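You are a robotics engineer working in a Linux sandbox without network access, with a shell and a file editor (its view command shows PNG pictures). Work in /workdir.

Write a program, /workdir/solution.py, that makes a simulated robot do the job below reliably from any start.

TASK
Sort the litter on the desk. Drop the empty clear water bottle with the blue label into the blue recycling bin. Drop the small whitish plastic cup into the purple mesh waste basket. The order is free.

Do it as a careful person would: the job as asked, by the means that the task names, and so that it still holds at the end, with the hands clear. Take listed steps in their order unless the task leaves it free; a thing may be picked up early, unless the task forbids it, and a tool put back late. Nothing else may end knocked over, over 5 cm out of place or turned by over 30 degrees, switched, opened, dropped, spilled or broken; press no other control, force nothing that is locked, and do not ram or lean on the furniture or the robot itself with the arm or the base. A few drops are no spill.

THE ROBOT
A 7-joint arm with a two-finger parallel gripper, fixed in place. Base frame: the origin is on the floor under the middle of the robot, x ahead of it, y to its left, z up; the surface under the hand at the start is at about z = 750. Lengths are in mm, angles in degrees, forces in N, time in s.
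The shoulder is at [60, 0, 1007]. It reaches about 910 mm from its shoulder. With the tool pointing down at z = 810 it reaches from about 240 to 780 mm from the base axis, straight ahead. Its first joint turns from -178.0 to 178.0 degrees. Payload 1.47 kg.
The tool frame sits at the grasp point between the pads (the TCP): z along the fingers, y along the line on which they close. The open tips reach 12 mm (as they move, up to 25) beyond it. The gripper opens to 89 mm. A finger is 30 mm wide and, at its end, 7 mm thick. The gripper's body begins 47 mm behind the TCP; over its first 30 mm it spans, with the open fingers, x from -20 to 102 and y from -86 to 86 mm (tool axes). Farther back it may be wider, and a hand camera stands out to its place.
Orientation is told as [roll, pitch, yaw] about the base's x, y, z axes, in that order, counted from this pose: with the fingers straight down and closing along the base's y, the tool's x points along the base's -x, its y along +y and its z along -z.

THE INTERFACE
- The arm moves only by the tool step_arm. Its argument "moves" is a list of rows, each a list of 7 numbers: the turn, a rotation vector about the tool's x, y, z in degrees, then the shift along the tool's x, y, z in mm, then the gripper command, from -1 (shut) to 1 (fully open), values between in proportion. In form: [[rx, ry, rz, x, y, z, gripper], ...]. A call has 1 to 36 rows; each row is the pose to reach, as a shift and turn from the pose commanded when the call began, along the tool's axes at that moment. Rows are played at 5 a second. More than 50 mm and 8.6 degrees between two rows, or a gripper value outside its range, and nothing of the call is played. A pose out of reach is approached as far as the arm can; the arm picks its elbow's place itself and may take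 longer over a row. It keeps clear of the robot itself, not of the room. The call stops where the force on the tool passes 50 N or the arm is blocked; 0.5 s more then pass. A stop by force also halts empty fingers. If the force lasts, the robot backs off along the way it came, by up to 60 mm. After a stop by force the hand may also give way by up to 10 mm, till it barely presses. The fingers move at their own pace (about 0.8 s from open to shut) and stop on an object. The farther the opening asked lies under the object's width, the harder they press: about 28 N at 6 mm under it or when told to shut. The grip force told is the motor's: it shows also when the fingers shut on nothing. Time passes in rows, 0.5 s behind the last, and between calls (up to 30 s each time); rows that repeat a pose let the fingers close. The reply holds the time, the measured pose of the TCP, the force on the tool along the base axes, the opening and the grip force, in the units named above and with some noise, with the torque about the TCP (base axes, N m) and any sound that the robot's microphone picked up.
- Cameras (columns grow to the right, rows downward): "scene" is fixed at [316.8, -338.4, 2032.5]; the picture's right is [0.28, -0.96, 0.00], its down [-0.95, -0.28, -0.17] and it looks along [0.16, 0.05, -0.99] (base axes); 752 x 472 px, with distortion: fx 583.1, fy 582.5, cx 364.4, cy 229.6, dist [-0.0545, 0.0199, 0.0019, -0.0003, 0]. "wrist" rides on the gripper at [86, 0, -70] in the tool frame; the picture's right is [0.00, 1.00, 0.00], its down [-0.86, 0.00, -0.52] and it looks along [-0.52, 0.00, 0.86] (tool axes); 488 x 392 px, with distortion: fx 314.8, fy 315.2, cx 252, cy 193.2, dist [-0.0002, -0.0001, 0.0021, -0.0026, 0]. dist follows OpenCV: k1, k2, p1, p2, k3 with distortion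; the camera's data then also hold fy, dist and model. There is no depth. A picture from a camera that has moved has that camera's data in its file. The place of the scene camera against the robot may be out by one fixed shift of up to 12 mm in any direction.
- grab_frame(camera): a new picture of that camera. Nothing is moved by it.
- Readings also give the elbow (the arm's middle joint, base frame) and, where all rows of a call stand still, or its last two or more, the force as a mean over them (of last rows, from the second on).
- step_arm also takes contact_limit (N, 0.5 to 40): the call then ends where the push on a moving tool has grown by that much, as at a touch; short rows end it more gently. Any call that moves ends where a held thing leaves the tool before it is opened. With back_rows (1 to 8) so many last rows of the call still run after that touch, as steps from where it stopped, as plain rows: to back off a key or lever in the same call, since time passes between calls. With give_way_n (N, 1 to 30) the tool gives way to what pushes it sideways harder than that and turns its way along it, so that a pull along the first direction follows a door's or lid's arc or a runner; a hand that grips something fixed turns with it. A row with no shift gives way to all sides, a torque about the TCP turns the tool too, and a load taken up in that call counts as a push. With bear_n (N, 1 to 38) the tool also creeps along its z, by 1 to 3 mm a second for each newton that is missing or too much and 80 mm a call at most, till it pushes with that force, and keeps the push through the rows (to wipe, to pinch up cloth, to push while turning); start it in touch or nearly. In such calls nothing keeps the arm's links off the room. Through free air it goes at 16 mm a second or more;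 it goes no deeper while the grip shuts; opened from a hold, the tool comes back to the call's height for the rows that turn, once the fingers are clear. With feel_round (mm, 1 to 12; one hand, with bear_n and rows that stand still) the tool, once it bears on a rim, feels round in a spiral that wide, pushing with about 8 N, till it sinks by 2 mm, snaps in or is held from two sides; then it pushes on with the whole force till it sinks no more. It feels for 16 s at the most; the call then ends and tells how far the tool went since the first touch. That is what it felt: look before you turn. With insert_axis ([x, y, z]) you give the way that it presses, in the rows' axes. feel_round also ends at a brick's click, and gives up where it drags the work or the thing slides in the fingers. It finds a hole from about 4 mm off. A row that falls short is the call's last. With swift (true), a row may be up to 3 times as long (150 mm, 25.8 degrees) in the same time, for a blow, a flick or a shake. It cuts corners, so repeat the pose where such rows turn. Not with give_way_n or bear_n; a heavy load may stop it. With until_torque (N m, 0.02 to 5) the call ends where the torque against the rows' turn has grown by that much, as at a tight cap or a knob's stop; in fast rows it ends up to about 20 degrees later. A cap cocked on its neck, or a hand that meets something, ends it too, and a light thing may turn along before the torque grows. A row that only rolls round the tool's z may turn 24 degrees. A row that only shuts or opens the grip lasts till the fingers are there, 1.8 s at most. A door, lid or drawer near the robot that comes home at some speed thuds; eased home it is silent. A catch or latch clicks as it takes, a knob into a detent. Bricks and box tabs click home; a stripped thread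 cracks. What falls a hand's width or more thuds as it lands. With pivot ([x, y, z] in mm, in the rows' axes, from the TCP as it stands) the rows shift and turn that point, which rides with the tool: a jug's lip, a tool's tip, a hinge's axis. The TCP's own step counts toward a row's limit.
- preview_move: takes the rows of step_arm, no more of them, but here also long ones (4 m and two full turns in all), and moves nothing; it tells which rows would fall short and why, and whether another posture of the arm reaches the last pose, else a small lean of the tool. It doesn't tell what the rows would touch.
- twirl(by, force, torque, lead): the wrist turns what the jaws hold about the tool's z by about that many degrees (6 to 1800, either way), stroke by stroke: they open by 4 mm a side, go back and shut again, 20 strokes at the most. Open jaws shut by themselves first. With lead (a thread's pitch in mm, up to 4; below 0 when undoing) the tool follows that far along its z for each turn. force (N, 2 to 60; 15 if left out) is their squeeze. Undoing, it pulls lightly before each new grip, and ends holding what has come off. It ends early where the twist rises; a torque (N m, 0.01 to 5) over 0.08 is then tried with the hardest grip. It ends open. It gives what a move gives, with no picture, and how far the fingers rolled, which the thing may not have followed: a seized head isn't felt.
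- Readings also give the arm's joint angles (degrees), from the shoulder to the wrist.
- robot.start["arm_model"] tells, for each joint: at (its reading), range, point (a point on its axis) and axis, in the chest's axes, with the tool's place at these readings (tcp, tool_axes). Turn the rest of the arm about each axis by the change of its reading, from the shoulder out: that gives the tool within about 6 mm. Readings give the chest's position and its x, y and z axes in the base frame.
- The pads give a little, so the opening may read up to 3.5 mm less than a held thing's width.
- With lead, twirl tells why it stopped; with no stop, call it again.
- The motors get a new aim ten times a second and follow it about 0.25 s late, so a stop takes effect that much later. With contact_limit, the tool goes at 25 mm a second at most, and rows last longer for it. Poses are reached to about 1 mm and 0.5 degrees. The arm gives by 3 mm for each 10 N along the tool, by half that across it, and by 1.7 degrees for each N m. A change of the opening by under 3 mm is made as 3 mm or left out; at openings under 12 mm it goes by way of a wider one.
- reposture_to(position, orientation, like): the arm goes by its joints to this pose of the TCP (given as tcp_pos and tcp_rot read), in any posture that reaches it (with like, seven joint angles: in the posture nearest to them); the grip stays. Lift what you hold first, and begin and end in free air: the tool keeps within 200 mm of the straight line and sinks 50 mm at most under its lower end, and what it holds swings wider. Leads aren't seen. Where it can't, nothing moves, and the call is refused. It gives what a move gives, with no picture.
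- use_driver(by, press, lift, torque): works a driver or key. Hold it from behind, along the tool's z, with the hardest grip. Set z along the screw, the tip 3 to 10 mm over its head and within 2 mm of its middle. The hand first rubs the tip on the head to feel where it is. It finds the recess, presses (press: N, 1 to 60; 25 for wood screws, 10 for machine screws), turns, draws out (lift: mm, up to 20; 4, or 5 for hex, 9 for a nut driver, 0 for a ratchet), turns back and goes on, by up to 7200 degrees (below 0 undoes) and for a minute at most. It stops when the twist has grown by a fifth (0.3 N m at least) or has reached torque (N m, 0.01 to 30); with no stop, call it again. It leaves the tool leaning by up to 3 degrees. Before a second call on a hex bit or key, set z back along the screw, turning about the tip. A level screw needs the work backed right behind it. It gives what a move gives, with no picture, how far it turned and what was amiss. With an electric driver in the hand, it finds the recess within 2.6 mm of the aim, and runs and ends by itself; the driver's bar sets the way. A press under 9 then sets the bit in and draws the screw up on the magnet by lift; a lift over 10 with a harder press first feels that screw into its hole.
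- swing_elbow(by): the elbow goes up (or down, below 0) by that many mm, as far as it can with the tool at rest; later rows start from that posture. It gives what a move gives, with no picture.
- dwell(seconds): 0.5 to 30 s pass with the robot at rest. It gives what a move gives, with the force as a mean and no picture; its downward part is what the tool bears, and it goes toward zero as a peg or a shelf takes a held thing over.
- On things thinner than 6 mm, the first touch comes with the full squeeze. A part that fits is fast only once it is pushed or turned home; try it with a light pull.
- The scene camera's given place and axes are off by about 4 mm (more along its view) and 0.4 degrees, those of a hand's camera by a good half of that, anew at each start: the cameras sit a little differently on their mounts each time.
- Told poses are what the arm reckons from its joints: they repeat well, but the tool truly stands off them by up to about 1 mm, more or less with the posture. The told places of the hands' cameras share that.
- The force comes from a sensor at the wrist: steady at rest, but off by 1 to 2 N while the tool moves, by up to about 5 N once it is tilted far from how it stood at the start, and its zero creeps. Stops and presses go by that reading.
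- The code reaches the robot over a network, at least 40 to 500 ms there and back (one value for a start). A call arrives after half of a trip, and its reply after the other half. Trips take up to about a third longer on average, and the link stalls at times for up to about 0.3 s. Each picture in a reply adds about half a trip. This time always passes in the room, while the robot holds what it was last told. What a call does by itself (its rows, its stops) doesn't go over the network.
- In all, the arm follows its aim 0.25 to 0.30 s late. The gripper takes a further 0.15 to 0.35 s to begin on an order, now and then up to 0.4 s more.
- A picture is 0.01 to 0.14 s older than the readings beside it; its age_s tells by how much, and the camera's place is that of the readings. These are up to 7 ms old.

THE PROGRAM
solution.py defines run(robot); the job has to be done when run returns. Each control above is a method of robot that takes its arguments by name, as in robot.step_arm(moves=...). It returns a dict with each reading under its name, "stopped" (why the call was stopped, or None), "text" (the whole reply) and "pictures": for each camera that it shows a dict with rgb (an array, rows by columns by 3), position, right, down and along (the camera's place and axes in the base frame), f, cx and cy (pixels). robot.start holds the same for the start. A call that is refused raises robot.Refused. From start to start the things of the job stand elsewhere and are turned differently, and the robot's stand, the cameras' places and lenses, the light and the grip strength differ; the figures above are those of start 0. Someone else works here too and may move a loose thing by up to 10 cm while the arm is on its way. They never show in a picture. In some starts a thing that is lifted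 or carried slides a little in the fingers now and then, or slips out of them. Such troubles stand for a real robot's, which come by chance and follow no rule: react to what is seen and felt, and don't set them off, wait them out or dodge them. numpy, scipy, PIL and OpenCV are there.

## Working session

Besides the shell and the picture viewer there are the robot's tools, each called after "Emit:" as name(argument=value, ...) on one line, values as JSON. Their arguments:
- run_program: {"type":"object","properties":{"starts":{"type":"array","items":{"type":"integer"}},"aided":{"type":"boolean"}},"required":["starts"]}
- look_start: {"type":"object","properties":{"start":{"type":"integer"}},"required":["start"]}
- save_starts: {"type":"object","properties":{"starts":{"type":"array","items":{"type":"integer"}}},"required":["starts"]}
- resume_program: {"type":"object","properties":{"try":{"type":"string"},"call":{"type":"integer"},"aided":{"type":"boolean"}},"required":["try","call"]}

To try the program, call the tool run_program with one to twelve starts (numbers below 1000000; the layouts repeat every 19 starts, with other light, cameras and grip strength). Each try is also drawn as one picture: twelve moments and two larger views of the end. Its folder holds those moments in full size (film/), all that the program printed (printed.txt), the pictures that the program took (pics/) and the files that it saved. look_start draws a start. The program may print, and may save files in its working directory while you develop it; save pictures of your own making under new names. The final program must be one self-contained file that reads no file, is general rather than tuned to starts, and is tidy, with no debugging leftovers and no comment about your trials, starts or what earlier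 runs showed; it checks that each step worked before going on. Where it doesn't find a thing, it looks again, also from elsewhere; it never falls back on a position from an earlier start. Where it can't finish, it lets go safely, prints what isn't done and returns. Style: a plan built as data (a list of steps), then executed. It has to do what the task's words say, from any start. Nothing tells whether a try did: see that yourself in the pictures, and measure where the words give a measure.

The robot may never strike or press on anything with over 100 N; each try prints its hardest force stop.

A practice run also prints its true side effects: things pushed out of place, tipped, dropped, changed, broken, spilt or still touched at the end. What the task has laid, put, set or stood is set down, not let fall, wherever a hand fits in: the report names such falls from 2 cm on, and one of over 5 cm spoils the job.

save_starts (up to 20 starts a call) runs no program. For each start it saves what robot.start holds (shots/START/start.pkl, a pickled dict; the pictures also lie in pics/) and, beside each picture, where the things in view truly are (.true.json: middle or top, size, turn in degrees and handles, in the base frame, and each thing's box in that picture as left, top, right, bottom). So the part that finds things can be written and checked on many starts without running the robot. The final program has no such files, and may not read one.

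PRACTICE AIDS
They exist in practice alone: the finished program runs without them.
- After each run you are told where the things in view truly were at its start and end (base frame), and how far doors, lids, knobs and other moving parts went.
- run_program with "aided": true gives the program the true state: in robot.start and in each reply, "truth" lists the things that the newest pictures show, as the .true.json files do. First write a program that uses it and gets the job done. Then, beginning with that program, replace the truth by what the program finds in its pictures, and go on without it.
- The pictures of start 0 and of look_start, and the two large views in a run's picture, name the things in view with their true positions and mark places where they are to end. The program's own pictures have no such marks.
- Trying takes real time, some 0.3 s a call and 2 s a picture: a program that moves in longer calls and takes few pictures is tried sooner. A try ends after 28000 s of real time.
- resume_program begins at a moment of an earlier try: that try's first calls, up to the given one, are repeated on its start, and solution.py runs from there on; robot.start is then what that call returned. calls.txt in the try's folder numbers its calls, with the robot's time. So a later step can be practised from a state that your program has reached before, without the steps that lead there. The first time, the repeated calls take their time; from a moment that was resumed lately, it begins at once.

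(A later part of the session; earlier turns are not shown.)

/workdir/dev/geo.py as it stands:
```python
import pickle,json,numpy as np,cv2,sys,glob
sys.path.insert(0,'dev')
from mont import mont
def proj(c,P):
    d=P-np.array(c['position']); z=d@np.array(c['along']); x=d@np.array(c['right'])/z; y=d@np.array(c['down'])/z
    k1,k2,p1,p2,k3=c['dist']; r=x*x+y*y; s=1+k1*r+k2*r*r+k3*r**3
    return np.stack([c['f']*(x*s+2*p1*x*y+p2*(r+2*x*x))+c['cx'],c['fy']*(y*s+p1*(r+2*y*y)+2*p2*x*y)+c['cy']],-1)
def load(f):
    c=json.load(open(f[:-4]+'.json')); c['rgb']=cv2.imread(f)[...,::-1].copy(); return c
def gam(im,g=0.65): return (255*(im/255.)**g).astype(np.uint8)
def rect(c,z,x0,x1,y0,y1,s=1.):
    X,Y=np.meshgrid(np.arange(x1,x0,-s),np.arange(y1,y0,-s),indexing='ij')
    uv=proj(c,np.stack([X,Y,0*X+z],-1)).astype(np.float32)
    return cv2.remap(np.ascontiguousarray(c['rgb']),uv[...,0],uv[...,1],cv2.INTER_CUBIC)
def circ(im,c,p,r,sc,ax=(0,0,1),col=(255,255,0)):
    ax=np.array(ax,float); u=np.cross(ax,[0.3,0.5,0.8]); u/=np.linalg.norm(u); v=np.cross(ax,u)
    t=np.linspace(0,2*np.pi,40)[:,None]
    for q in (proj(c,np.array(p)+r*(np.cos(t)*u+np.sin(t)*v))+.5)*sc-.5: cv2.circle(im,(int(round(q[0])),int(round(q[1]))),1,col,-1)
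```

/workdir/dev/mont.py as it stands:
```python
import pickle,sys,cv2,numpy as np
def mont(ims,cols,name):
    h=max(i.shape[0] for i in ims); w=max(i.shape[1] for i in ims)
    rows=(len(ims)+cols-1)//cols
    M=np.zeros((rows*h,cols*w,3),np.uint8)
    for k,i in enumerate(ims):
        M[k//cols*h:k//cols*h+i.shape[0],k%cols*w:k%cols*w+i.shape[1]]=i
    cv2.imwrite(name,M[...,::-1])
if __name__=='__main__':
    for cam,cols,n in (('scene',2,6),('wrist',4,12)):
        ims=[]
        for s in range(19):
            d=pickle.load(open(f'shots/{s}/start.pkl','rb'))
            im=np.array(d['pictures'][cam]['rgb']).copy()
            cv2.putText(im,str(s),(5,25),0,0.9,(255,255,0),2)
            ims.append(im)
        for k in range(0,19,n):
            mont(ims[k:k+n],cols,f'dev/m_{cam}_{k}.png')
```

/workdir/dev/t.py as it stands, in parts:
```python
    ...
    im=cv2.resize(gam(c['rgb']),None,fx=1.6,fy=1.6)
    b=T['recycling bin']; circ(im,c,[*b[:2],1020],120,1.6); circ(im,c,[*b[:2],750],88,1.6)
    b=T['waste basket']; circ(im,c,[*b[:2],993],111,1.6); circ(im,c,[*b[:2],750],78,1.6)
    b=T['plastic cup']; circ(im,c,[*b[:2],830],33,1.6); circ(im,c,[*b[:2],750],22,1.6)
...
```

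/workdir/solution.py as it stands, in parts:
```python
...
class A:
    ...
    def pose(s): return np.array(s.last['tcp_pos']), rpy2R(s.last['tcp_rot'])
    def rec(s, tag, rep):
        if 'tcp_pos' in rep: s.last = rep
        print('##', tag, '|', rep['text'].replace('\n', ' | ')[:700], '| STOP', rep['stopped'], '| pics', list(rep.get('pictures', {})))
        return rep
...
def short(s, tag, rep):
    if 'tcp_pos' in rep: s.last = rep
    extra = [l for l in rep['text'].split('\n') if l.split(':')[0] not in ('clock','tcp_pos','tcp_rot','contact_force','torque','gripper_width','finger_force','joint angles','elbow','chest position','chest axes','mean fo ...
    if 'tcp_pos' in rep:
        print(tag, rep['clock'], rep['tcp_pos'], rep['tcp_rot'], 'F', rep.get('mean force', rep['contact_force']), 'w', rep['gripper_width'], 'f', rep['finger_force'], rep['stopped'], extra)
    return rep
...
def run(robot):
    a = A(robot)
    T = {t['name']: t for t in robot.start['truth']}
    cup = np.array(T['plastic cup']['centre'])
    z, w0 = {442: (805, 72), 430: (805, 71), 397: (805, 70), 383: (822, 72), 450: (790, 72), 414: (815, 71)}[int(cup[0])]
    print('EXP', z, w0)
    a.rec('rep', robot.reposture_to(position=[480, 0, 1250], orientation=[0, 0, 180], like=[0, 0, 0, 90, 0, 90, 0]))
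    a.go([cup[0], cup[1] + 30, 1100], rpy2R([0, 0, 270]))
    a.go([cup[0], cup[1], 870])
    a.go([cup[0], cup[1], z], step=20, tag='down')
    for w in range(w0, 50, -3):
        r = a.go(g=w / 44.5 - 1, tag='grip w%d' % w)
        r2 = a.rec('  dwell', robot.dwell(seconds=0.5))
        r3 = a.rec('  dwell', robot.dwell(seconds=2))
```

View /workdir/dev/v.png

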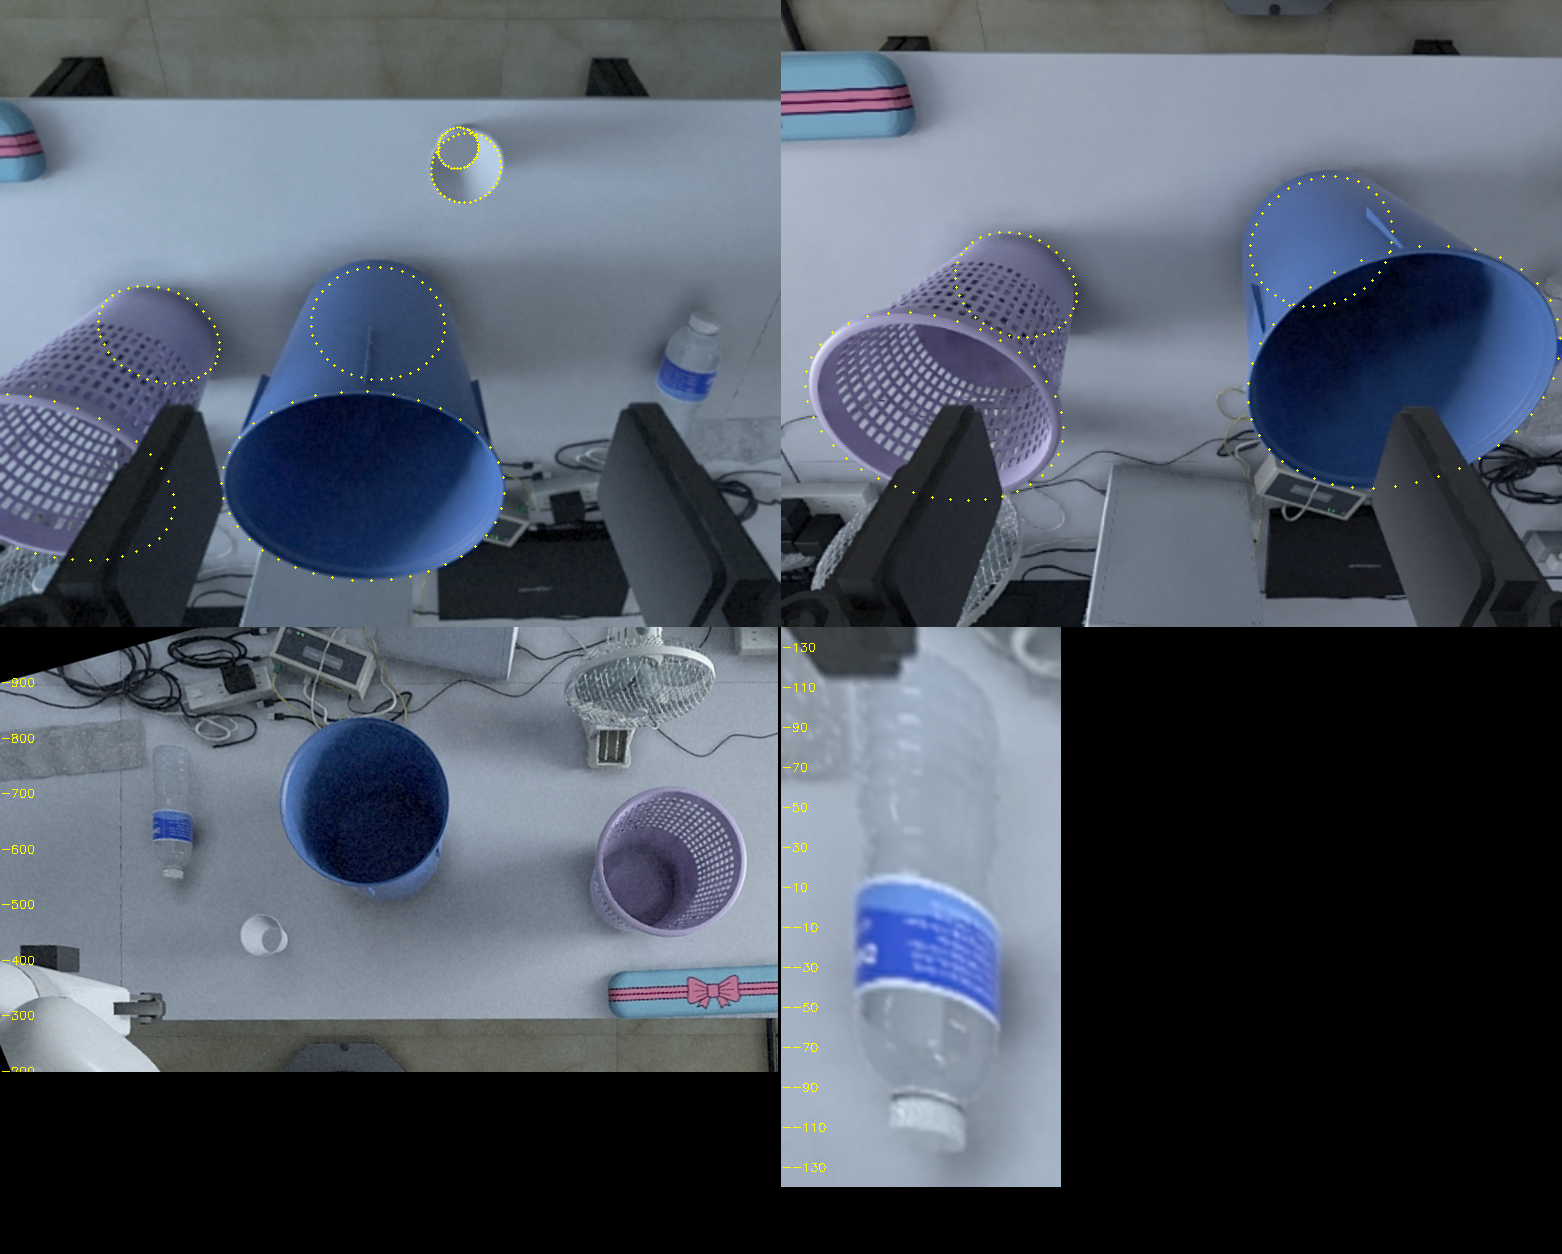

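```bash
cd /workdir; cat > dev/a1.py <<'E'
from dataclasses import dataclass
import cv2, pickle
import numpy as np
from scipy.spatial.transform import Rotation

DESK = 750.0
UP = np.array([0.0, 0.0, 1.0])
SHOULDER = np.array([60.0, 0.0, 1007.0])
FULL_OPEN = 89.0
LOG = open('log.txt', 'w')
def log(*a): print(*a, file=LOG, flush=True)

@dataclass(frozen=True)
class Kind:
    name: str
    profile: tuple
CUP = Kind('plastic cup', ((-40, 22), (40, 33)))
BOTTLE = Kind('empty water bottle', ((-110, 31.5), (62, 31.5), (95, 15), (114, 15)))
BIN = Kind('recycling bin', ((-135, 100), (0, 120), (135, 120)))
BASKET = Kind('waste basket', ((-121.5, 78), (121.5, 111)))
@dataclass
class Body:
    kind: Kind
    centre: np.ndarray
    axis: np.ndarray
    def distance(self, pts, hollow=False):
        d = pts - self.centre; s = d @ self.axis
        r = np.linalg.norm(d - s[:, None] * self.axis, axis=1)
        ss, rr = np.array(self.kind.profile).T
        side = r - np.interp(s, ss, rr)
        if hollow: side = np.abs(side + 5) - 5
        end = np.maximum(s - ss[-1], ss[0] - s)
        return np.hypot(np.maximum(side, 0), np.maximum(end, 0)) + np.minimum(np.maximum(side, end), 0)

def azimuth(p): return np.degrees(np.arctan2(p[1] - SHOULDER[1], p[0] - SHOULDER[0]))
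def radial(p):
    a = np.radians(azimuth(p)); return np.array([np.cos(a), np.sin(a), 0])
def frame(pose):
    return Rotation.from_euler('ZYZ', [azimuth(pose), -pose[3], pose[4]], degrees=True).as_matrix() @ np.diag([1., -1, -1])
def wrist(pose):
    l = np.radians(pose[3]); u = radial(pose)
    return pose[:3] - 247 * (np.sin(l) * u - np.cos(l) * UP) - 76 * (np.cos(l) * u + np.sin(l) * UP)
def stretch(pose): return np.linalg.norm(wrist(pose) - SHOULDER)
def least_lean(p, lo=0, lim=620):
    for l in range(int(lo), 86):
        if stretch(np.array([*p[:3], l, 0])) < lim: return l
    return 85
def box(x, y, z, step=20):
    g = [np.linspace(a, b, int(np.ceil((b - a) / step)) + 1) for a, b in (x, y, z)]
    return np.stack(np.meshgrid(*g), -1).reshape(-1, 3)
HAND = np.vstack([box((-15, 15), (44, 54), (-25, 18)), box((-15, 15), (-54, -44), (-25, 18)), box((-15, 15), (44, 70), (-47, -25)), box((-15, 15), (-70, -44), (-47, -25)),
                  box((-22, 22), (-86, 86), (-110, -47)), box((-40, 40), (-60, 60), (-150, -85)), box((40, 115), (-28, 28), (-150, -50))])
def clearance(pose, bodies, hollow=None):
    R = frame(pose); W = wrist(pose); d = W - SHOULDER; n = np.linalg.norm(d)
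    a = (298**2 - 351**2 + n * n) / (2 * n); h = np.sqrt(max(298**2 - a * a, 0))
    u = radial(pose); perp = (UP * (d @ u) - u * d[2]) / n
    E = SHOULDER + a * d / n + h * perp
    P6 = pose[:3] - 247 * R[:, 2]; P7 = pose[:3] - 150 * R[:, 2]
    pts = np.vstack([pose[:3] + HAND @ R.T, np.linspace(P7, P6, 4), np.linspace(P6, W, 3), np.linspace(W, E, 10)])
    rad = np.r_[np.zeros(len(HAND)), [45] * 4, [55] * 3, np.linspace(65, 95, 10)]
    return min((b.distance(pts, b is hollow) - rad).min() for b in bodies)
def polar(r, az, z, lean, spin=0):
    return np.array([SHOULDER[0] + r * np.cos(np.radians(az)), r * np.sin(np.radians(az)), z, lean, spin])
class Slipped(Exception): pass
class Arm:
    def __init__(s, robot): s.robot = robot; s.reading = robot.start; s.opening = FULL_OPEN; s.shots = []; s.n = 0
    def measured(s):
        return np.array(s.reading['tcp_pos']), Rotation.from_euler('xyz', s.reading['tcp_rot'], degrees=True).as_matrix() @ np.diag([-1., 1, -1])
    def note(s, tag, rep):
        s.reading = rep; s.n += 1
        extra = [l for l in rep['text'].split('\n') if l.split(':')[0] not in ('clock','tcp_pos','tcp_rot','contact_force','torque','gripper_width','finger_force','joint angles','elbow','chest position','chest axes','mean force',"joints allow a turn about the tool's z of")]
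        log(s.n, tag, rep['clock'], rep['tcp_pos'], 'J', np.round(rep['joint angles']).astype(int).tolist(), 'F', rep['contact_force'], 'w', rep['gripper_width'], 'f', rep['finger_force'], extra)
    def home(s, pose):
        rpy = Rotation.from_matrix(frame(pose) @ np.diag([-1., 1, -1])).as_euler('xyz', degrees=True)
        s.note('home', s.robot.reposture_to(position=pose[:3].tolist(), orientation=rpy.tolist(), like=[azimuth(pose), -10, 0, 90, 0, 70, 0])); s.pose = pose
    def move(s, *goals, step=45, tag='move', **kw):
        path = []; a = s.pose
        for b in goals:
            b = np.array(b, float)
            n = int(max(1, np.ceil(np.linalg.norm(b[:3] - a[:3]) / step), np.ceil((abs(b[3] - a[3]) + abs(b[4] - a[4]) + abs(azimuth(a) - azimuth(b))) / 7)))
            path += list(np.linspace(a, b, n + 1)[1:]); a = b
        for k in range(0, len(path), 36):
            p, R = s.measured()
            rows = [[*Rotation.from_matrix(R.T @ frame(q)).as_rotvec(degrees=True), *(R.T @ (q[:3] - p)), 2 * s.opening / FULL_OPEN - 1] for q in path[k:k + 36]]
            s.note(tag, s.robot.step_arm(moves=np.array(rows).tolist(), **kw))
            s.pose = path[k:k + 36][-1]
            if s.reading['stopped']:
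                p, R = s.measured(); s.pose = min(path, key=lambda q: np.linalg.norm(q[:3] - p) + 100 * np.abs(frame(q) - R).sum())
                if 'left the tool' in s.reading['stopped']: raise Slipped()
                return
    def grip(s, w):
        s.opening = w; s.note('grip %.1f' % w, s.robot.step_arm(moves=[[0, 0, 0, 0, 0, 0, 2 * w / FULL_OPEN - 1]]))
    def look(s, tag, cam='wrist'):
        r = s.robot.grab_frame(camera=cam); s.n += 1
        for t in r['truth']: s.T[t['name']] = t
        s.shots.append(dict(tag=tag, cam=cam, pic=r['pictures'][cam], T=dict(s.T), seen=[t['name'] for t in r['truth']], width=s.reading['gripper_width'], pose=s.pose, n=s.n))
        log(s.n, '  look', tag, [(k[-6:], s.T[k]['centre'], s.T[k]['yaw'], s.T[k]['tilt']) for k in (CUP.name, BOTTLE.name)])
    def body(s, kind):
        t = s.T[kind.name]; ax = UP
        if t['tilt'] > 45: ax = np.array([-np.sin(np.radians(t['yaw'])), np.cos(np.radians(t['yaw'])), 0])
        return Body(kind, np.array(t['centre']), ax)
def at(pose, z): return np.array([pose[0], pose[1], z, pose[3], pose[4]])
def run(robot):
    a = Arm(robot); a.T = {t['name']: t for t in robot.start['truth']}
    try: job(a)
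    finally: pickle.dump(a.shots, open('shots.pkl', 'wb'))
def job(a):
    a.home(polar(420, -45, 1300, 35)); a.look('high')
    for az in (-10, 25): a.move(polar(420, az, 1300, 35)); a.look('high')
    for az in (35, 0, -35): a.move(polar(370, az, 1150, 25)); a.look('low')
    for kind, box_ in ((CUP, BASKET), (BOTTLE, BIN)):
        for attempt in range(4):
            try:
                if dispose(a, kind, box_): break
            except Slipped:
                log('SLIPPED'); a.look('slipped'); a.grip(FULL_OPEN); a.move(at(a.pose, max(1150, a.pose[2])) if stretch(at(a.pose, 1150)) < 630 else [*a.pose[:2], 1150, least_lean([*a.pose[:2], 1150]), a.pose[4]])
                a.look('slipped'); a.look('slipped', 'scene')
                if a.T[CUP.name]['tilt'] > 20 and kind is CUP: break
    a.move(polar(420, 0, 1300, 35)); a.look('end', 'scene')
def dispose(a, kind, box_):
    b = a.body(kind); others = [a.body(k) for k in (BIN, BASKET, BOTTLE, CUP) if k is not kind]
    if kind is CUP:
        g = np.array([*b.centre[:2], 816, 0, 0.])
        cs = [(min(30, min(clearance(np.array([*g[:2], z, 0, sp]), others) for z in (816, 870, 920, 970))) - abs(sp) / 60, sp) for sp in range(-165, 166, 15)]
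        g[4] = max(cs)[1]; log('cup clearance', max(cs)); hs = (1000, 880)
    else:
        c = b.centre + 5 * b.axis
        g = np.array([*c[:2], 783, 0, (np.degrees(np.arctan2(-b.axis[1], -b.axis[0])) - azimuth(c) + 90) % 180 - 90])
        g[3] = least_lean(g, lim=635); log('bottle clearance', clearance(g, others), g); hs = (980, 860)
    top = at(g, 1120); top[3] = least_lean(top)
    a.move(top); a.look('top')
    for z in hs:
        q = at(g, z); q[3] = max(g[3], least_lean(q, lim=635))
        a.move(q); a.look('near%d' % z)
        if np.linalg.norm(a.body(kind).centre - b.centre) > 3:
            log('MOVED'); a.move(top); return False
    a.move(g, step=20, contact_limit=4); a.look('at')
    for w in ((69, 63) if kind is CUP else (66, 59)): a.grip(w)
    q = at(g, g[2] + 50); q[3] = max(g[3], least_lean(q, lim=635))
    a.move(q, step=15, tag='lift'); a.look('held')
    t = a.body(box_); z = 1120 if kind is CUP else 1160
    top = at(g, z); top[3] = least_lean(top)
    a.move(top, step=30, tag='raise')
    over = np.array([*t.centre[:2], z, 0, 0]); over[3] = least_lean(over, 35 if kind is CUP else 55 + g[3])
    via = (top + over) / 2; via[3] = max(via[3], least_lean(via))
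    a.move(via, over, step=30, tag='carry'); a.look('over'); a.look('over', 'scene')
    low = over
    while clearance(at(over, low[2] - 10), [t], t) > 15 and low[2] > 990: low = at(over, low[2] - 10)
    a.move(low, step=20, tag='lower'); a.look('low_over')
    a.grip(FULL_OPEN); a.move(at(over, 1160)); a.look('after')
    return True
E
cp dev/a1.py solution.py
```

```text
(no output)
```

Emit:
run_program(starts=[0,2,8,9,10,15], aided=true)

```text
start 0: the program ran to its end; ended at 76 s after 56 calls; force stops 0; side effects: none; picture: runs/005_start0/film.png
truly, at the start (base frame, mm): empty water bottle middle [660.0, 169.0, 781.0], turned 89.0 degrees; recycling bin middle [610.0, -200.0, 885.0], turned -90.0 degrees; plastic cup middle [442.0, 0.0, 790.0], turned 134.0 degrees; waste basket middle [531.0, -640.0, 872.0], turned 84.0 degrees
truly, at the end (base frame, mm): empty water bottle middle [627.0, -201.0, 854.0], turned -6.0 degrees; recycling bin middle [610.0, -200.0, 885.0], turned -90.0 degrees; plastic cup middle [537.0, -643.0, 794.0], turned 74.0 degrees; waste basket middle [531.0, -640.0, 872.0], turned 84.0 degrees
truly, parts that move: small power strip switch turns from -12 (shut) to 12 (open) degrees: 12 at the start, 12 to 12 on the way, 12 at the end; fan rotor turns from 0 (shut) to 360 (open) degrees: -0 at the start, -0 to -0 on the way, -0 at the end; fan head turns from -6 (shut) to 35 (open) degrees: -0.3 at the start, -0.3 to -0.3 on the way, -0.3 at the end; fan speed dial turns from 0 (shut) to 90 (open) degrees: 0 at the start, 0 to 0 on the way, 0 at the end; fan clip lever turns from 0 (shut) to 26 (open) degrees: -0 at the start, -0 to -0 on the way, -0 at the end

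start 2: the program ran to its end; ended at 98 s after 65 calls; force stops 0; side effects: none; picture: runs/005_start2/film.png
truly, at the start (base frame, mm): empty water bottle middle [610.0, 219.0, 781.0], turned 89.0 degrees; recycling bin middle [558.0, 15.0, 885.0], turned 3.0 degrees; plastic cup middle [431.0, 228.0, 790.0], turned 84.0 degrees; waste basket middle [502.0, -555.0, 872.0], turned -106.0 degrees
truly, at the end (base frame, mm): empty water bottle middle [610.0, 225.0, 781.0], turned 92.0 degrees; recycling bin middle [554.0, 18.0, 885.0], turned 0.0 degrees; waste basket middle [502.0, -555.0, 872.0], turned -106.0 degrees
truly, parts that move: small power strip switch turns from -12 (shut) to 12 (open) degrees: 12 at the start, 12 to 12 on the way, 12 at the end; modem power button slides from 0 (shut) to 2 (open) mm: -0 at the start, -0 to -0 on the way, -0 at the end

start 8: the program ran to its end; ended at 70 s after 56 calls; force stops 0; side effects: none; picture: runs/005_start8/film.png
truly, at the start (base frame, mm): empty water bottle middle [660.0, 169.0, 781.0], turned 89.0 degrees; recycling bin middle [610.0, -200.0, 885.0], turned -90.0 degrees; plastic cup middle [349.0, -91.0, 790.0], turned -156.0 degrees; waste basket middle [548.0, -574.0, 872.0], turned 1.0 degrees
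truly, at the end (base frame, mm): empty water bottle middle [632.0, -205.0, 858.0], turned -1.0 degrees; recycling bin middle [610.0, -200.0, 885.0], turned -90.0 degrees; plastic cup middle [536.0, -571.0, 794.0], turned -172.0 degrees; waste basket middle [548.0, -574.0, 872.0], turned 1.0 degrees
truly, parts that move: fan rotor turns from 0 (shut) to 360 (open) degrees: -0 at the start, -0 to -0 on the way, -0 at the end; fan head turns from -6 (shut) to 35 (open) degrees: -0.3 at the start, -0.3 to -0.3 on the way, -0.3 at the end; fan speed dial turns from 0 (shut) to 90 (open) degrees: 0 at the start, 0 to 0 on the way, 0 at the end; fan clip lever turns from 0 (shut) to 26 (open) degrees: -0 at the start, -0 to -0 on the way, -0 at the end; small power strip switch turns from -12 (shut) to 12 (open) degrees: 12 at the start, 12 to 12 on the way, 12 at the end

start 9: the program ran to its end; ended at 91 s after 68 calls; force stops 0; side effects: none; picture: runs/005_start9/film.png
truly, at the start (base frame, mm): empty water bottle middle [710.0, 169.0, 781.0], turned 89.0 degrees; recycling bin middle [660.0, -200.0, 885.0], turned -90.0 degrees; plastic cup middle [466.0, -168.0, 790.0], turned -160.0 degrees; waste basket middle [620.0, -627.0, 872.0], turned 143.0 degrees
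truly, at the end (base frame, mm): empty water bottle middle [675.0, -202.0, 853.0], turned 1.0 degrees; recycling bin middle [660.0, -200.0, 885.0], turned -90.0 degrees; plastic cup middle [643.0, -654.0, 794.0], turned -86.0 degrees; waste basket middle [620.0, -627.0, 872.0], turned 143.0 degrees
truly, parts that move: fan rotor turns from 0 (shut) to 360 (open) degrees: -0 at the start, -0 to -0 on the way, -0 at the end; fan head turns from -6 (shut) to 35 (open) degrees: -0.3 at the start, -0.3 to -0.3 on the way, -0.3 at the end; fan speed dial turns from 0 (shut) to 90 (open) degrees: 0 at the start, 0 to 0 on the way, 0 at the end; fan clip lever turns from 0 (shut) to 26 (open) degrees: -0 at the start, -0 to -0 on the way, -0 at the end; small power strip switch turns from -12 (shut) to 12 (open) degrees: 12 at the start, 12 to 12 on the way, 12 at the end

start 10: the program ran to its end; ended at 101 s after 63 calls; force stops 0; side effects: none; picture: runs/005_start10/film.png
truly, at the start (base frame, mm): empty water bottle middle [660.0, 219.0, 781.0], turned 89.0 degrees; recycling bin middle [483.0, -222.0, 885.0], turned -76.0 degrees; plastic cup middle [490.0, -1.0, 790.0], turned 91.0 degrees; waste basket middle [603.0, -522.0, 872.0], turned 81.0 degrees
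truly, at the end (base frame, mm): empty water bottle middle [506.0, -230.0, 860.0], turned -10.0 degrees; recycling bin middle [483.0, -222.0, 885.0], turned -76.0 degrees; plastic cup middle [610.0, -522.0, 794.0], turned 65.0 degrees; waste basket middle [603.0, -522.0, 872.0], turned 81.0 degrees
truly, parts that move: small power strip switch turns from -12 (shut) to 12 (open) degrees: 12 at the start, 12 to 12 on the way, 12 at the end; fan rotor turns from 0 (shut) to 360 (open) degrees: -0 at the start, -0 to -0 on the way, -0 at the end; fan head turns from -6 (shut) to 35 (open) degrees: -0.3 at the start, -0.3 to -0.3 on the way, -0.3 at the end; fan speed dial turns from 0 (shut) to 90 (open) degrees: 0 at the start, 0 to 0 on the way, 0 at the end; fan clip lever turns from 0 (shut) to 26 (open) degrees: -0 at the start, -0 to -0 on the way, -0 at the end

start 15: the program ran to its end; ended at 81 s after 56 calls; force stops 0; side effects: none; picture: runs/005_start15/film.png
truly, at the start (base frame, mm): empty water bottle middle [610.0, 219.0, 781.0], turned 89.0 degrees; recycling bin middle [560.0, -150.0, 885.0], turned -90.0 degrees; plastic cup middle [338.0, -156.0, 790.0], turned 142.0 degrees; waste basket middle [482.0, -542.0, 872.0], turned 176.0 degrees
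truly, at the end (base frame, mm): empty water bottle middle [577.0, -156.0, 855.0], turned 5.0 degrees; recycling bin middle [560.0, -150.0, 885.0], turned -90.0 degrees; plastic cup middle [488.0, -575.0, 794.0], turned -134.0 degrees; waste basket middle [482.0, -542.0, 872.0], turned 176.0 degrees
truly, parts that move: fan rotor turns from 0 (shut) to 360 (open) degrees: -0 at the start, -0 to -0 on the way, -0 at the end; fan head turns from -6 (shut) to 35 (open) degrees: -0.3 at the start, -0.3 to -0.3 on the way, -0.3 at the end; fan clip lever turns from 0 (shut) to 26 (open) degrees: -0 at the start, -0 to -0 on the way, -0 at the end; small power strip switch turns from -12 (shut) to 12 (open) degrees: 12 at the start, 12 to 12 on the way, 12 at the end
```

```bash
cd /workdir; ls runs/005_start2; grep -v "  look" runs/005_start2/log.txt | cut -c1-260 | sed -n '7,60p'; for s in 0 8 9 10 15; do echo == $s; grep -E "SLIP|MOVED|clear|stopped|reach|crack|grip (63|59|89)" runs/005_start$s/log.txt | cut -c1-230; done
```

```text
calls.txt
film
film.png
log.txt
pics
printed.txt
shots.pkl
solution.py
cup clearance (30.0, 0)
13 move 23.8 [433.1, 226.4, 1117.8] J [-1, -8, 29, 100, 4, 88, -4] F [0.0, -0.2, -0.1] w 88.8 f 0.1 []
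15 move 25.9 [430.5, 228.8, 1000.5] J [0, -9, 30, 120, 4, 68, -4] F [0.1, 0.2, 0.5] w 88.8 f 0.0 []
17 move 27.9 [430.6, 227.7, 880.2] J [1, 0, 31, 132, 0, 48, 0] F [0.1, 0.0, -0.2] w 88.8 f 0.2 []
MOVED
19 move 31.3 [431.2, 227.2, 1119.7] J [1, -9, 27, 100, 4, 88, -3] F [0.1, 0.0, -0.2] w 88.8 f 0.1 []
cup clearance (28.75, 75)
20 move 34.6 [395.5, 159.0, 1119.6] J [5, -21, 16, 112, 5, 88, -80] F [0.2, -0.1, 0.1] w 88.8 f 0.1 []
22 move 36.7 [395.2, 160.1, 1000.0] J [6, -21, 17, 132, 6, 69, -80] F [0.2, 0.2, 0.1] w 88.8 f 0.1 []
MOVED
24 move 38.7 [394.6, 157.8, 1119.9] J [6, -21, 15, 112, 5, 88, -80] F [0.4, 0.0, -0.4] w 88.8 f 0.0 []
cup clearance (28.5, 90)
25 move 40.2 [387.9, 145.2, 1119.9] J [9, -23, 12, 114, 4, 89, -95] F [0.1, 0.2, -0.1] w 88.8 f 0.0 []
27 move 42.2 [387.3, 145.2, 999.7] J [8, -24, 14, 134, 6, 69, -95] F [-0.3, 0.1, 0.1] w 88.8 f 0.1 []
29 move 44.3 [388.4, 145.4, 880.2] J [8, -14, 16, 147, 5, 47, -94] F [-0.1, 0.1, -0.3] w 88.8 f 0.0 []
31 move 48.2 [387.9, 145.4, 816.2] J [8, -5, 16, 151, 3, 34, -92] F [-0.1, 0.0, -0.3] w 88.8 f 0.1 []
33 grip 69.0 50.5 [387.9, 145.3, 816.4] J [8, -5, 16, 151, 3, 34, -92] F [0.2, 0.2, -0.1] w 68.9 f 0.0 []
34 grip 63.0 52.0 [388.0, 145.4, 816.7] J [8, -5, 16, 151, 3, 34, -92] F [-0.1, 0.1, 1.0] w 64.5 f 2.3 []
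35 lift 53.7 [387.7, 144.6, 865.5] J [9, -13, 15, 148, 5, 44, -94] F [-0.1, -0.1, -0.2] w 64.0 f 2.3 []
37 raise 56.5 [388.6, 144.6, 1085.9] J [8, -24, 13, 120, 5, 83, -95] F [0.1, 0.3, 0.4] w 63.7 f 1.7 ['stopped in row 8: the held thing left the tool; the commanded pose is now the measured one']
SLIPPED
39 grip 89.0 58.8 [389.1, 144.6, 1085.9] J [8, -24, 13, 120, 5, 83, -95] F [0.0, -0.1, -0.3] w 88.8 f 0.1 ['heard: thud, thud']
40 move 60.2 [387.5, 144.4, 1150.0] J [8, -21, 12, 107, 4, 94, -95] F [0.1, -0.2, -0.3] w 88.8 f 0.0 ['heard: thud']
bottle clearance -7.875461381776326 [605.00076152 219.08726203 783.           0.         -22.89985163]
43 move 65.6 [605.7, 218.5, 1119.9] J [12, 26, 16, 59, -7, 95, 27] F [0.2, 0.0, -0.1] w 88.8 f 0.0 []
45 move 67.8 [605.5, 219.9, 982.3] J [10, 23, 15, 85, -6, 72, 27] F [0.0, 0.0, 0.6] w 88.8 f 0.5 []
47 move 70.6 [604.2, 218.8, 859.3] J [10, 29, 14, 96, -8, 56, 28] F [-0.3, -0.1, -0.3] w 88.8 f 0.2 []
49 move 75.1 [617.2, 227.4, 813.4] J [10, 34, 14, 98, -11, 47, 30] F [0.0, 0.4, 0.2] w 88.8 f 0.1 ['the forearm leant on something, up to 58 N', 'hardest press of base, trunk or arm so far: 57 N', 'stops so far: 1', 'stopped in row 4: the arm was blocked (fore
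51 grip 66.0 77.1 [617.0, 226.7, 813.6] J [10, 34, 14, 98, -11, 47, 30] F [0.0, 0.0, 0.2] w 65.6 f 0.5 ['the forearm leant on something, up to 15 N', 'hardest press of base, trunk or arm so far: 57 N', 'stops so far: 1']
52 grip 59.0 78.6 [617.2, 227.2, 813.1] J [10, 34, 14, 97, -11, 47, 30] F [0.3, 0.1, 0.0] w 58.9 f 0.1 ['the forearm leant on something, up to 5 N', 'hardest press of base, trunk or arm so far: 57 N', 'stops so far: 1']
53 lift 80.5 [604.9, 218.6, 831.0] J [9, 32, 15, 98, -10, 51, 29] F [0.2, -0.1, -0.2] w 58.9 f 0.0 ['the forearm leant on something, up to 6 N', 'hardest press of base, trunk or arm so far: 57 N', 'stops so far: 1']
55 raise 84.1 [604.8, 220.8, 1159.8] J [12, 23, 16, 57, -7, 94, 27] F [0.0, -0.2, -0.2] w 58.9 f 0.1 ['hardest press of base, trunk or arm so far: 57 N', 'stops so far: 1']
56 carry 88.0 [553.1, 18.0, 1160.5] J [0, -30, 2, 141, 4, 14, -3] F [0.1, 0.3, 0.2] w 58.9 f 0.0 ['hardest press of base, trunk or arm so far: 57 N', 'stops so far: 1']
59 lower 91.3 [554.4, 17.9, 1030.0] J [3, -19, 1, 155, 5, -11, -4] F [0.3, 0.2, 0.1] w 58.9 f 0.0 ['hardest press of base, trunk or arm so far: 57 N', 'stops so far: 1']
61 grip 89.0 93.6 [554.0, 18.0, 1029.9] J [3, -19, 1, 155, 5, -11, -4] F [-0.1, 0.1, 0.0] w 88.8 f 0.1 ['hardest press of base, trunk or arm so far: 57 N', 'stops so far: 1']
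62 move 95.1 [554.0, 17.1, 1159.9] J [0, -30, 2, 140, 4, 15, -3] F [0.0, 0.4, 0.0] w 88.8 f 0.0 ['hardest press of base, trunk or arm so far: 57 N', 'stops so far: 1']
64 move 97.3 [480.0, -0.3, 1298.5] J [-4, -29, 2, 103, 2, 70, -2] F [0.2, 0.2, -0.4] w 88.8 f 0.1 ['hardest press of base, trunk or arm so far: 57 N', 'stops so far: 1']
== 0
cup clearance (30.0, 0)
22 grip 63.0 28.0 [442.6, -0.6, 817.5] J [-12, -1, 12, 146, 0, 35, 0] F [-0.9, -0.1, 2.7] w 64.5 f 3.0 []
31 grip 89.0 43.3 [531.8, -640.4, 989.6] J [-47, 40, -9, 76, 11, 21, -7] F [0.1, 0.5, 0.6] w 88.8 f 0.0 ['heard: thud']
bottle clearance 155.84667663296068 [655.00076152 169.08726203 783.           0.         -16.86408464]
43 grip 59.0 59.9 [654.2, 168.5, 781.8] J [5, 42, 14, 90, -13, 50, 24] F [0.1, 0.1, 0.5] w 60.0 f 2.2 []
52 grip 89.0 72.3 [610.1, -199.1, 1030.0] J [-17, -1, -3, 137, -1, -11, 2] F [-0.2, 0.5, 0.8] w 88.8 f 0.2 ['heard: thud']
== 8
cup clearance (30.0, 0)
22 grip 63.0 25.6 [349.3, -90.9, 816.0] J [-20, -16, 3, 162, 2, 34, -1] F [0.0, 0.0, 0.7] w 64.8 f 3.9 []
31 grip 89.0 38.0 [548.4, -574.2, 988.9] J [-42, 34, -10, 81, 10, 30, -6] F [0.1, -0.7, -0.7] w 88.8 f 0.0 ['heard: thud']
bottle clearance 155.84667663296068 [655.00076152 169.08726203 783.           0.         -16.86408464]
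43 grip 59.0 53.6 [655.3, 169.1, 783.4] J [5, 42, 13, 89, -11, 50, 24] F [-0.2, -0.2, 0.0] w 60.0 f 1.8 []
52 grip 89.0 65.8 [610.4, -198.8, 1030.7] J [-11, -2, -8, 137, 1, -11, -1] F [0.9, -0.7, -0.7] w 88.5 f 0.1 ['heard: thud']
== 9
cup clearance (27.25, -165)
MOVED
cup clearance (28.0, -120)
MOVED
cup clearance (28.5, -90)
34 grip 63.0 42.6 [446.7, -254.3, 816.9] J [-48, 12, 15, 130, -5, 38, 94] F [0.2, 0.2, 1.1] w 64.8 f 4.3 []
43 grip 89.0 55.8 [620.0, -627.5, 1008.8] J [-55, 48, 9, 68, -22, 7, 15] F [0.3, 0.1, -0.3] w 88.8 f 0.1 ['heard: thud']
bottle clearance 157.13507010013956 [705.00076152 169.08726203 783.           0.         -15.68956747]
55 grip 59.0 73.3 [705.4, 169.7, 783.5] J [-6, 56, 33, 71, -31, 61, 30] F [0.2, 0.1, 0.3] w 60.1 f 1.9 []
64 grip 89.0 87.0 [659.5, -201.2, 1029.8] J [-24, 7, 0, 126, -30, -8, 27] F [0.1, -0.2, -0.3] w 88.8 f 0.0 ['heard: thud']
== 10
cup clearance (29.25, 45)
MOVED
cup clearance (30.0, 0)
29 grip 63.0 43.7 [543.1, 12.7, 816.7] J [-3, 15, 5, 125, -2, 40, 1] F [-0.2, 0.2, 1.1] w 64.4 f 3.4 []
38 grip 89.0 58.6 [603.0, -521.9, 990.1] J [-35, 34, -12, 81, 11, 31, -6] F [0.6, -0.7, -0.1] w 88.8 f 0.0 ['heard: thud']
bottle clearance 175.37625983375892 [655.00076152 219.08726203 783.           0.         -21.21438375]
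50 grip 59.0 79.8 [655.1, 219.0, 782.1] J [12, 45, 11, 84, -9, 52, 27] F [-0.2, 0.5, 0.1] w 59.9 f 2.1 []
59 grip 89.0 95.2 [483.1, -221.5, 1030.0] J [-29, -22, -2, 158, -13, -10, 11] F [0.4, -0.6, -0.3] w 88.4 f 0.0 ['heard: thud']
== 15
cup clearance (28.25, -105)
22 grip 63.0 29.9 [338.2, -156.7, 815.8] J [-53, -14, 25, 159, 10, 34, 97] F [0.0, 0.1, 1.7] w 64.4 f 3.4 []
31 grip 89.0 44.1 [481.6, -541.8, 989.6] J [-56, 20, 4, 101, -3, 23, 2] F [-2.2, 1.2, 0.9] w 88.3 f 0.0 ['heard: thud']
bottle clearance 142.31847406168515 [605.00076152 219.08726203 783.           0.         -22.89985163]
43 grip 59.0 62.3 [604.5, 219.1, 782.3] J [-6, 41, 34, 98, -29, 50, 41] F [0.2, 0.4, 0.5] w 59.6 f 2.6 []
52 grip 89.0 76.8 [559.3, -150.1, 1028.7] J [-8, -13, -3, 148, 29, -12, -25] F [-3.6, 3.1, 1.0] w 88.3 f 0.0 ['heard: thud']
```

View /workdir/runs/005_start2/film.png

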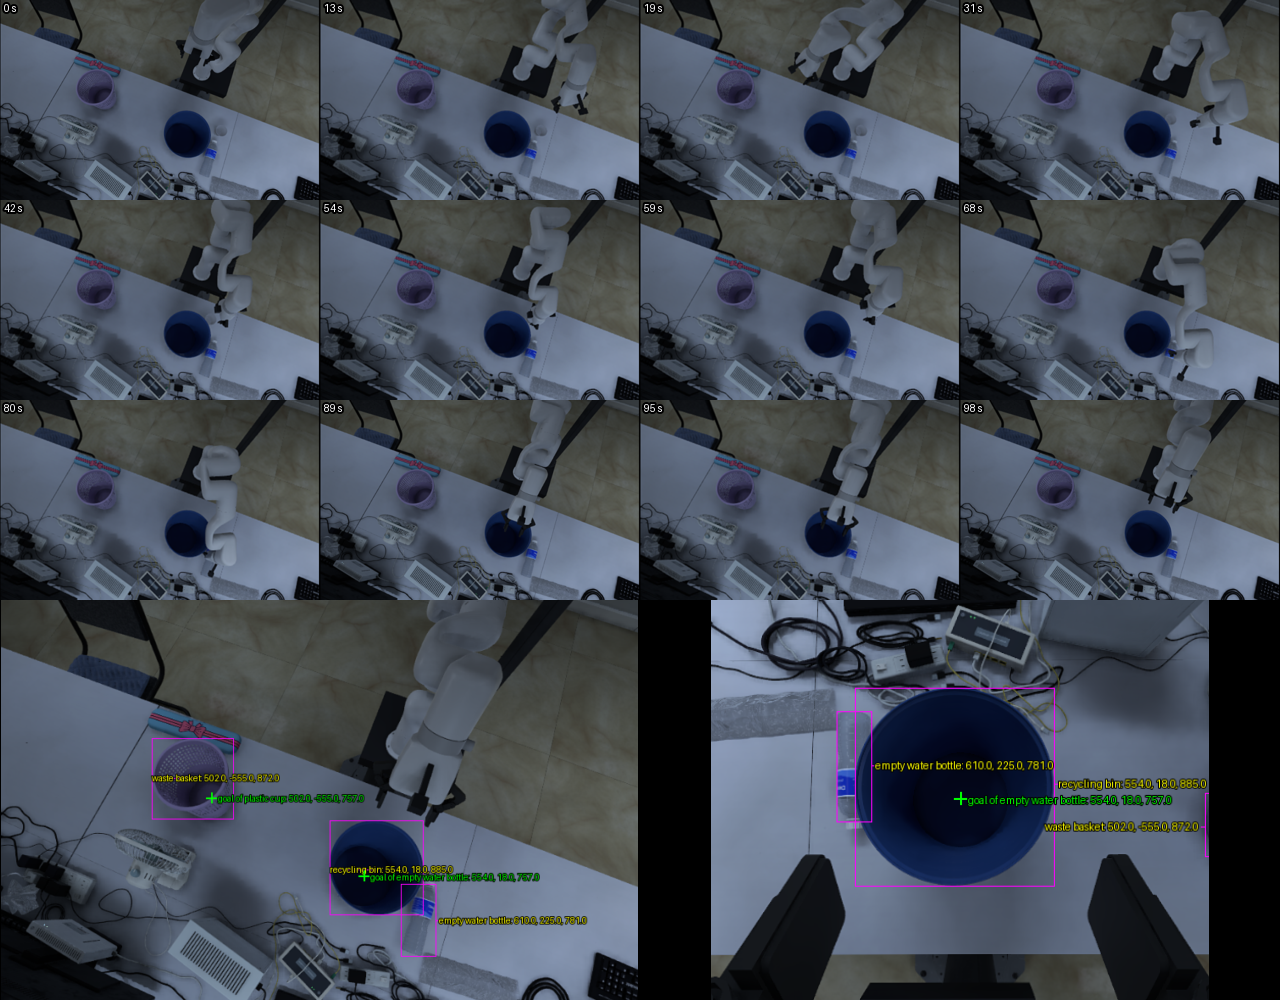

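```bash
cd /workdir; grep "  look" runs/005_start2/log.txt | cut -c1-90 | sed -n '7,22p';  grep "  look" runs/005_start9/log.txt | cut -c1-90 | sed -n '7,13p'; grep "  look" runs/005_start10/log.txt | cut -c1-90 | sed -n '7,11p'
```

```text
14   look top [('ic cup', [431.0, 228.0, 790.0], 84.0, 0), ('bottle', [610.0, 219.0, 781.0
16   look near1000 [('ic cup', [431.0, 228.0, 790.0], 84.0, 0), ('bottle', [610.0, 219.0, 
18   look near880 [('ic cup', [395.0, 159.0, 790.0], 85.0, 0), ('bottle', [610.0, 219.0, 7
21   look top [('ic cup', [388.0, 145.0, 790.0], 85.0, 0), ('bottle', [610.0, 219.0, 781.0
23   look near1000 [('ic cup', [388.0, 145.0, 790.0], 85.0, 0), ('bottle', [610.0, 219.0, 
26   look top [('ic cup', [388.0, 145.0, 790.0], 85.0, 0), ('bottle', [610.0, 219.0, 781.0
28   look near1000 [('ic cup', [388.0, 145.0, 790.0], 85.0, 0), ('bottle', [610.0, 219.0, 
30   look near880 [('ic cup', [388.0, 145.0, 790.0], 85.0, 0), ('bottle', [610.0, 219.0, 7
32   look at [('ic cup', [388.0, 145.0, 790.0], 85.0, 0), ('bottle', [610.0, 219.0, 781.0]
36   look held [('ic cup', [388.0, 143.0, 839.0], 85.0, 0), ('bottle', [610.0, 219.0, 781.
38   look slipped [('ic cup', [387.0, 143.0, 1057.0], 88.0, 3), ('bottle', [610.0, 219.0, 
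41   look slipped [('ic cup', [349.0, -23.0, 29.0], -137.0, 83), ('bottle', [610.0, 219.0,
42   look slipped [('ic cup', [349.0, -23.0, 29.0], -137.0, 83), ('bottle', [610.0, 219.0,
44   look top [('ic cup', [349.0, -23.0, 29.0], -137.0, 83), ('bottle', [610.0, 219.0, 781
46   look near980 [('ic cup', [349.0, -23.0, 29.0], -137.0, 83), ('bottle', [610.0, 219.0,
48   look near860 [('ic cup', [349.0, -23.0, 29.0], -137.0, 83), ('bottle', [610.0, 219.0,
14   look top [('ic cup', [466.0, -168.0, 790.0], -160.0, 0), ('bottle', [710.0, 169.0, 78
16   look near1000 [('ic cup', [466.0, -168.0, 790.0], -160.0, 0), ('bottle', [710.0, 169.
18   look near880 [('ic cup', [453.0, -225.0, 790.0], -161.0, 0), ('bottle', [710.0, 169.0
21   look top [('ic cup', [446.0, -254.0, 790.0], -159.0, 0), ('bottle', [710.0, 169.0, 78
23   look near1000 [('ic cup', [446.0, -254.0, 790.0], -159.0, 0), ('bottle', [710.0, 169.
26   look top [('ic cup', [446.0, -254.0, 790.0], -159.0, 0), ('bottle', [710.0, 169.0, 78
28   look near1000 [('ic cup', [446.0, -254.0, 790.0], -159.0, 0), ('bottle', [710.0, 169.
14   look top [('ic cup', [490.0, -1.0, 790.0], 91.0, 0), ('bottle', [660.0, 219.0, 781.0]
16   look near1000 [('ic cup', [490.0, -1.0, 790.0], 91.0, 0), ('bottle', [660.0, 219.0, 7
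18   look near880 [('ic cup', [543.0, 13.0, 790.0], 92.0, 0), ('bottle', [660.0, 219.0, 78
21   look top [('ic cup', [543.0, 13.0, 790.0], 92.0, 0), ('bottle', [660.0, 219.0, 781.0]
23   look near1000 [('ic cup', [543.0, 13.0, 790.0], 92.0, 0), ('bottle', [660.0, 219.0, 7
```

```bash
cd /workdir; cat > dev/t.py <<'E'
from geo import *
from scipy.spatial.transform import Rotation as Rot
def fk(m,q):
    R=np.eye(3); t=np.array([0,0,1007.]); P=[];A=[]
    for p,a,d in zip(np.array(m['point']),np.array(m['axis']),np.radians(np.array(q)-m['at'])):
        P.append(R@p+t);A.append(R@a); Q=Rot.from_rotvec(a*d).as_matrix(); t=t+R@(p-Q@p); R=R@Q
    return np.array(P),np.array(A),R@m['tcp']+t,R@np.array(m['tool_axes']).T
ims=[]
for s in (3,4,13,14,1,16):
    d=pickle.load(open(f'shots/{s}/start.pkl','rb')); c=d['pictures']['scene']; m=d['arm_model']
    P,A,p,R=fk(m,m['at']); W=P[4]
    S=[(W-t*A[4],48) for t in (330,280,230,180)]+[(P[3],60)]
    S+=[(W-t*A[4]+y*A[5],r) for t,y,r in ((135,25,42),(90,55,36),(45,62,36),(0,55,44))]
    S+=[(W,46)]+[(p-t*R[:,2],44) for t in (150,200,250)]
    sc=2.5; im=cv2.resize(gam(np.array(c['rgb'])),None,fx=sc,fy=sc)
    for q,r in S:
        uv=proj(c,q)*sc; z=(q-c['position'])@c['along']; cv2.circle(im,tuple(int(v) for v in uv),int(r*c['f']/z*sc),(255,255,0),1)
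    for x,y,z in [(86,0,-70),(115,28,-50),(115,-28,-50),(0,86,-60),(0,-86,-60),(0,50,12),(0,-50,12)]:
        cv2.circle(im,tuple(int(v) for v in proj(c,p+R@[x,y,z])*sc),3,(255,0,0),-1)
    u,v=(proj(c,(W+p)/2*0.7+0.3*P[3])*sc).astype(int); u=np.clip(u-250,0,im.shape[1]-500); v=np.clip(v-250,0,im.shape[0]-500)
    ims.append(im[v:v+500,u:u+500])
mont(ims,3,'dev/v.png')
E
python3 dev/t.py
```

```text
(no output)
```

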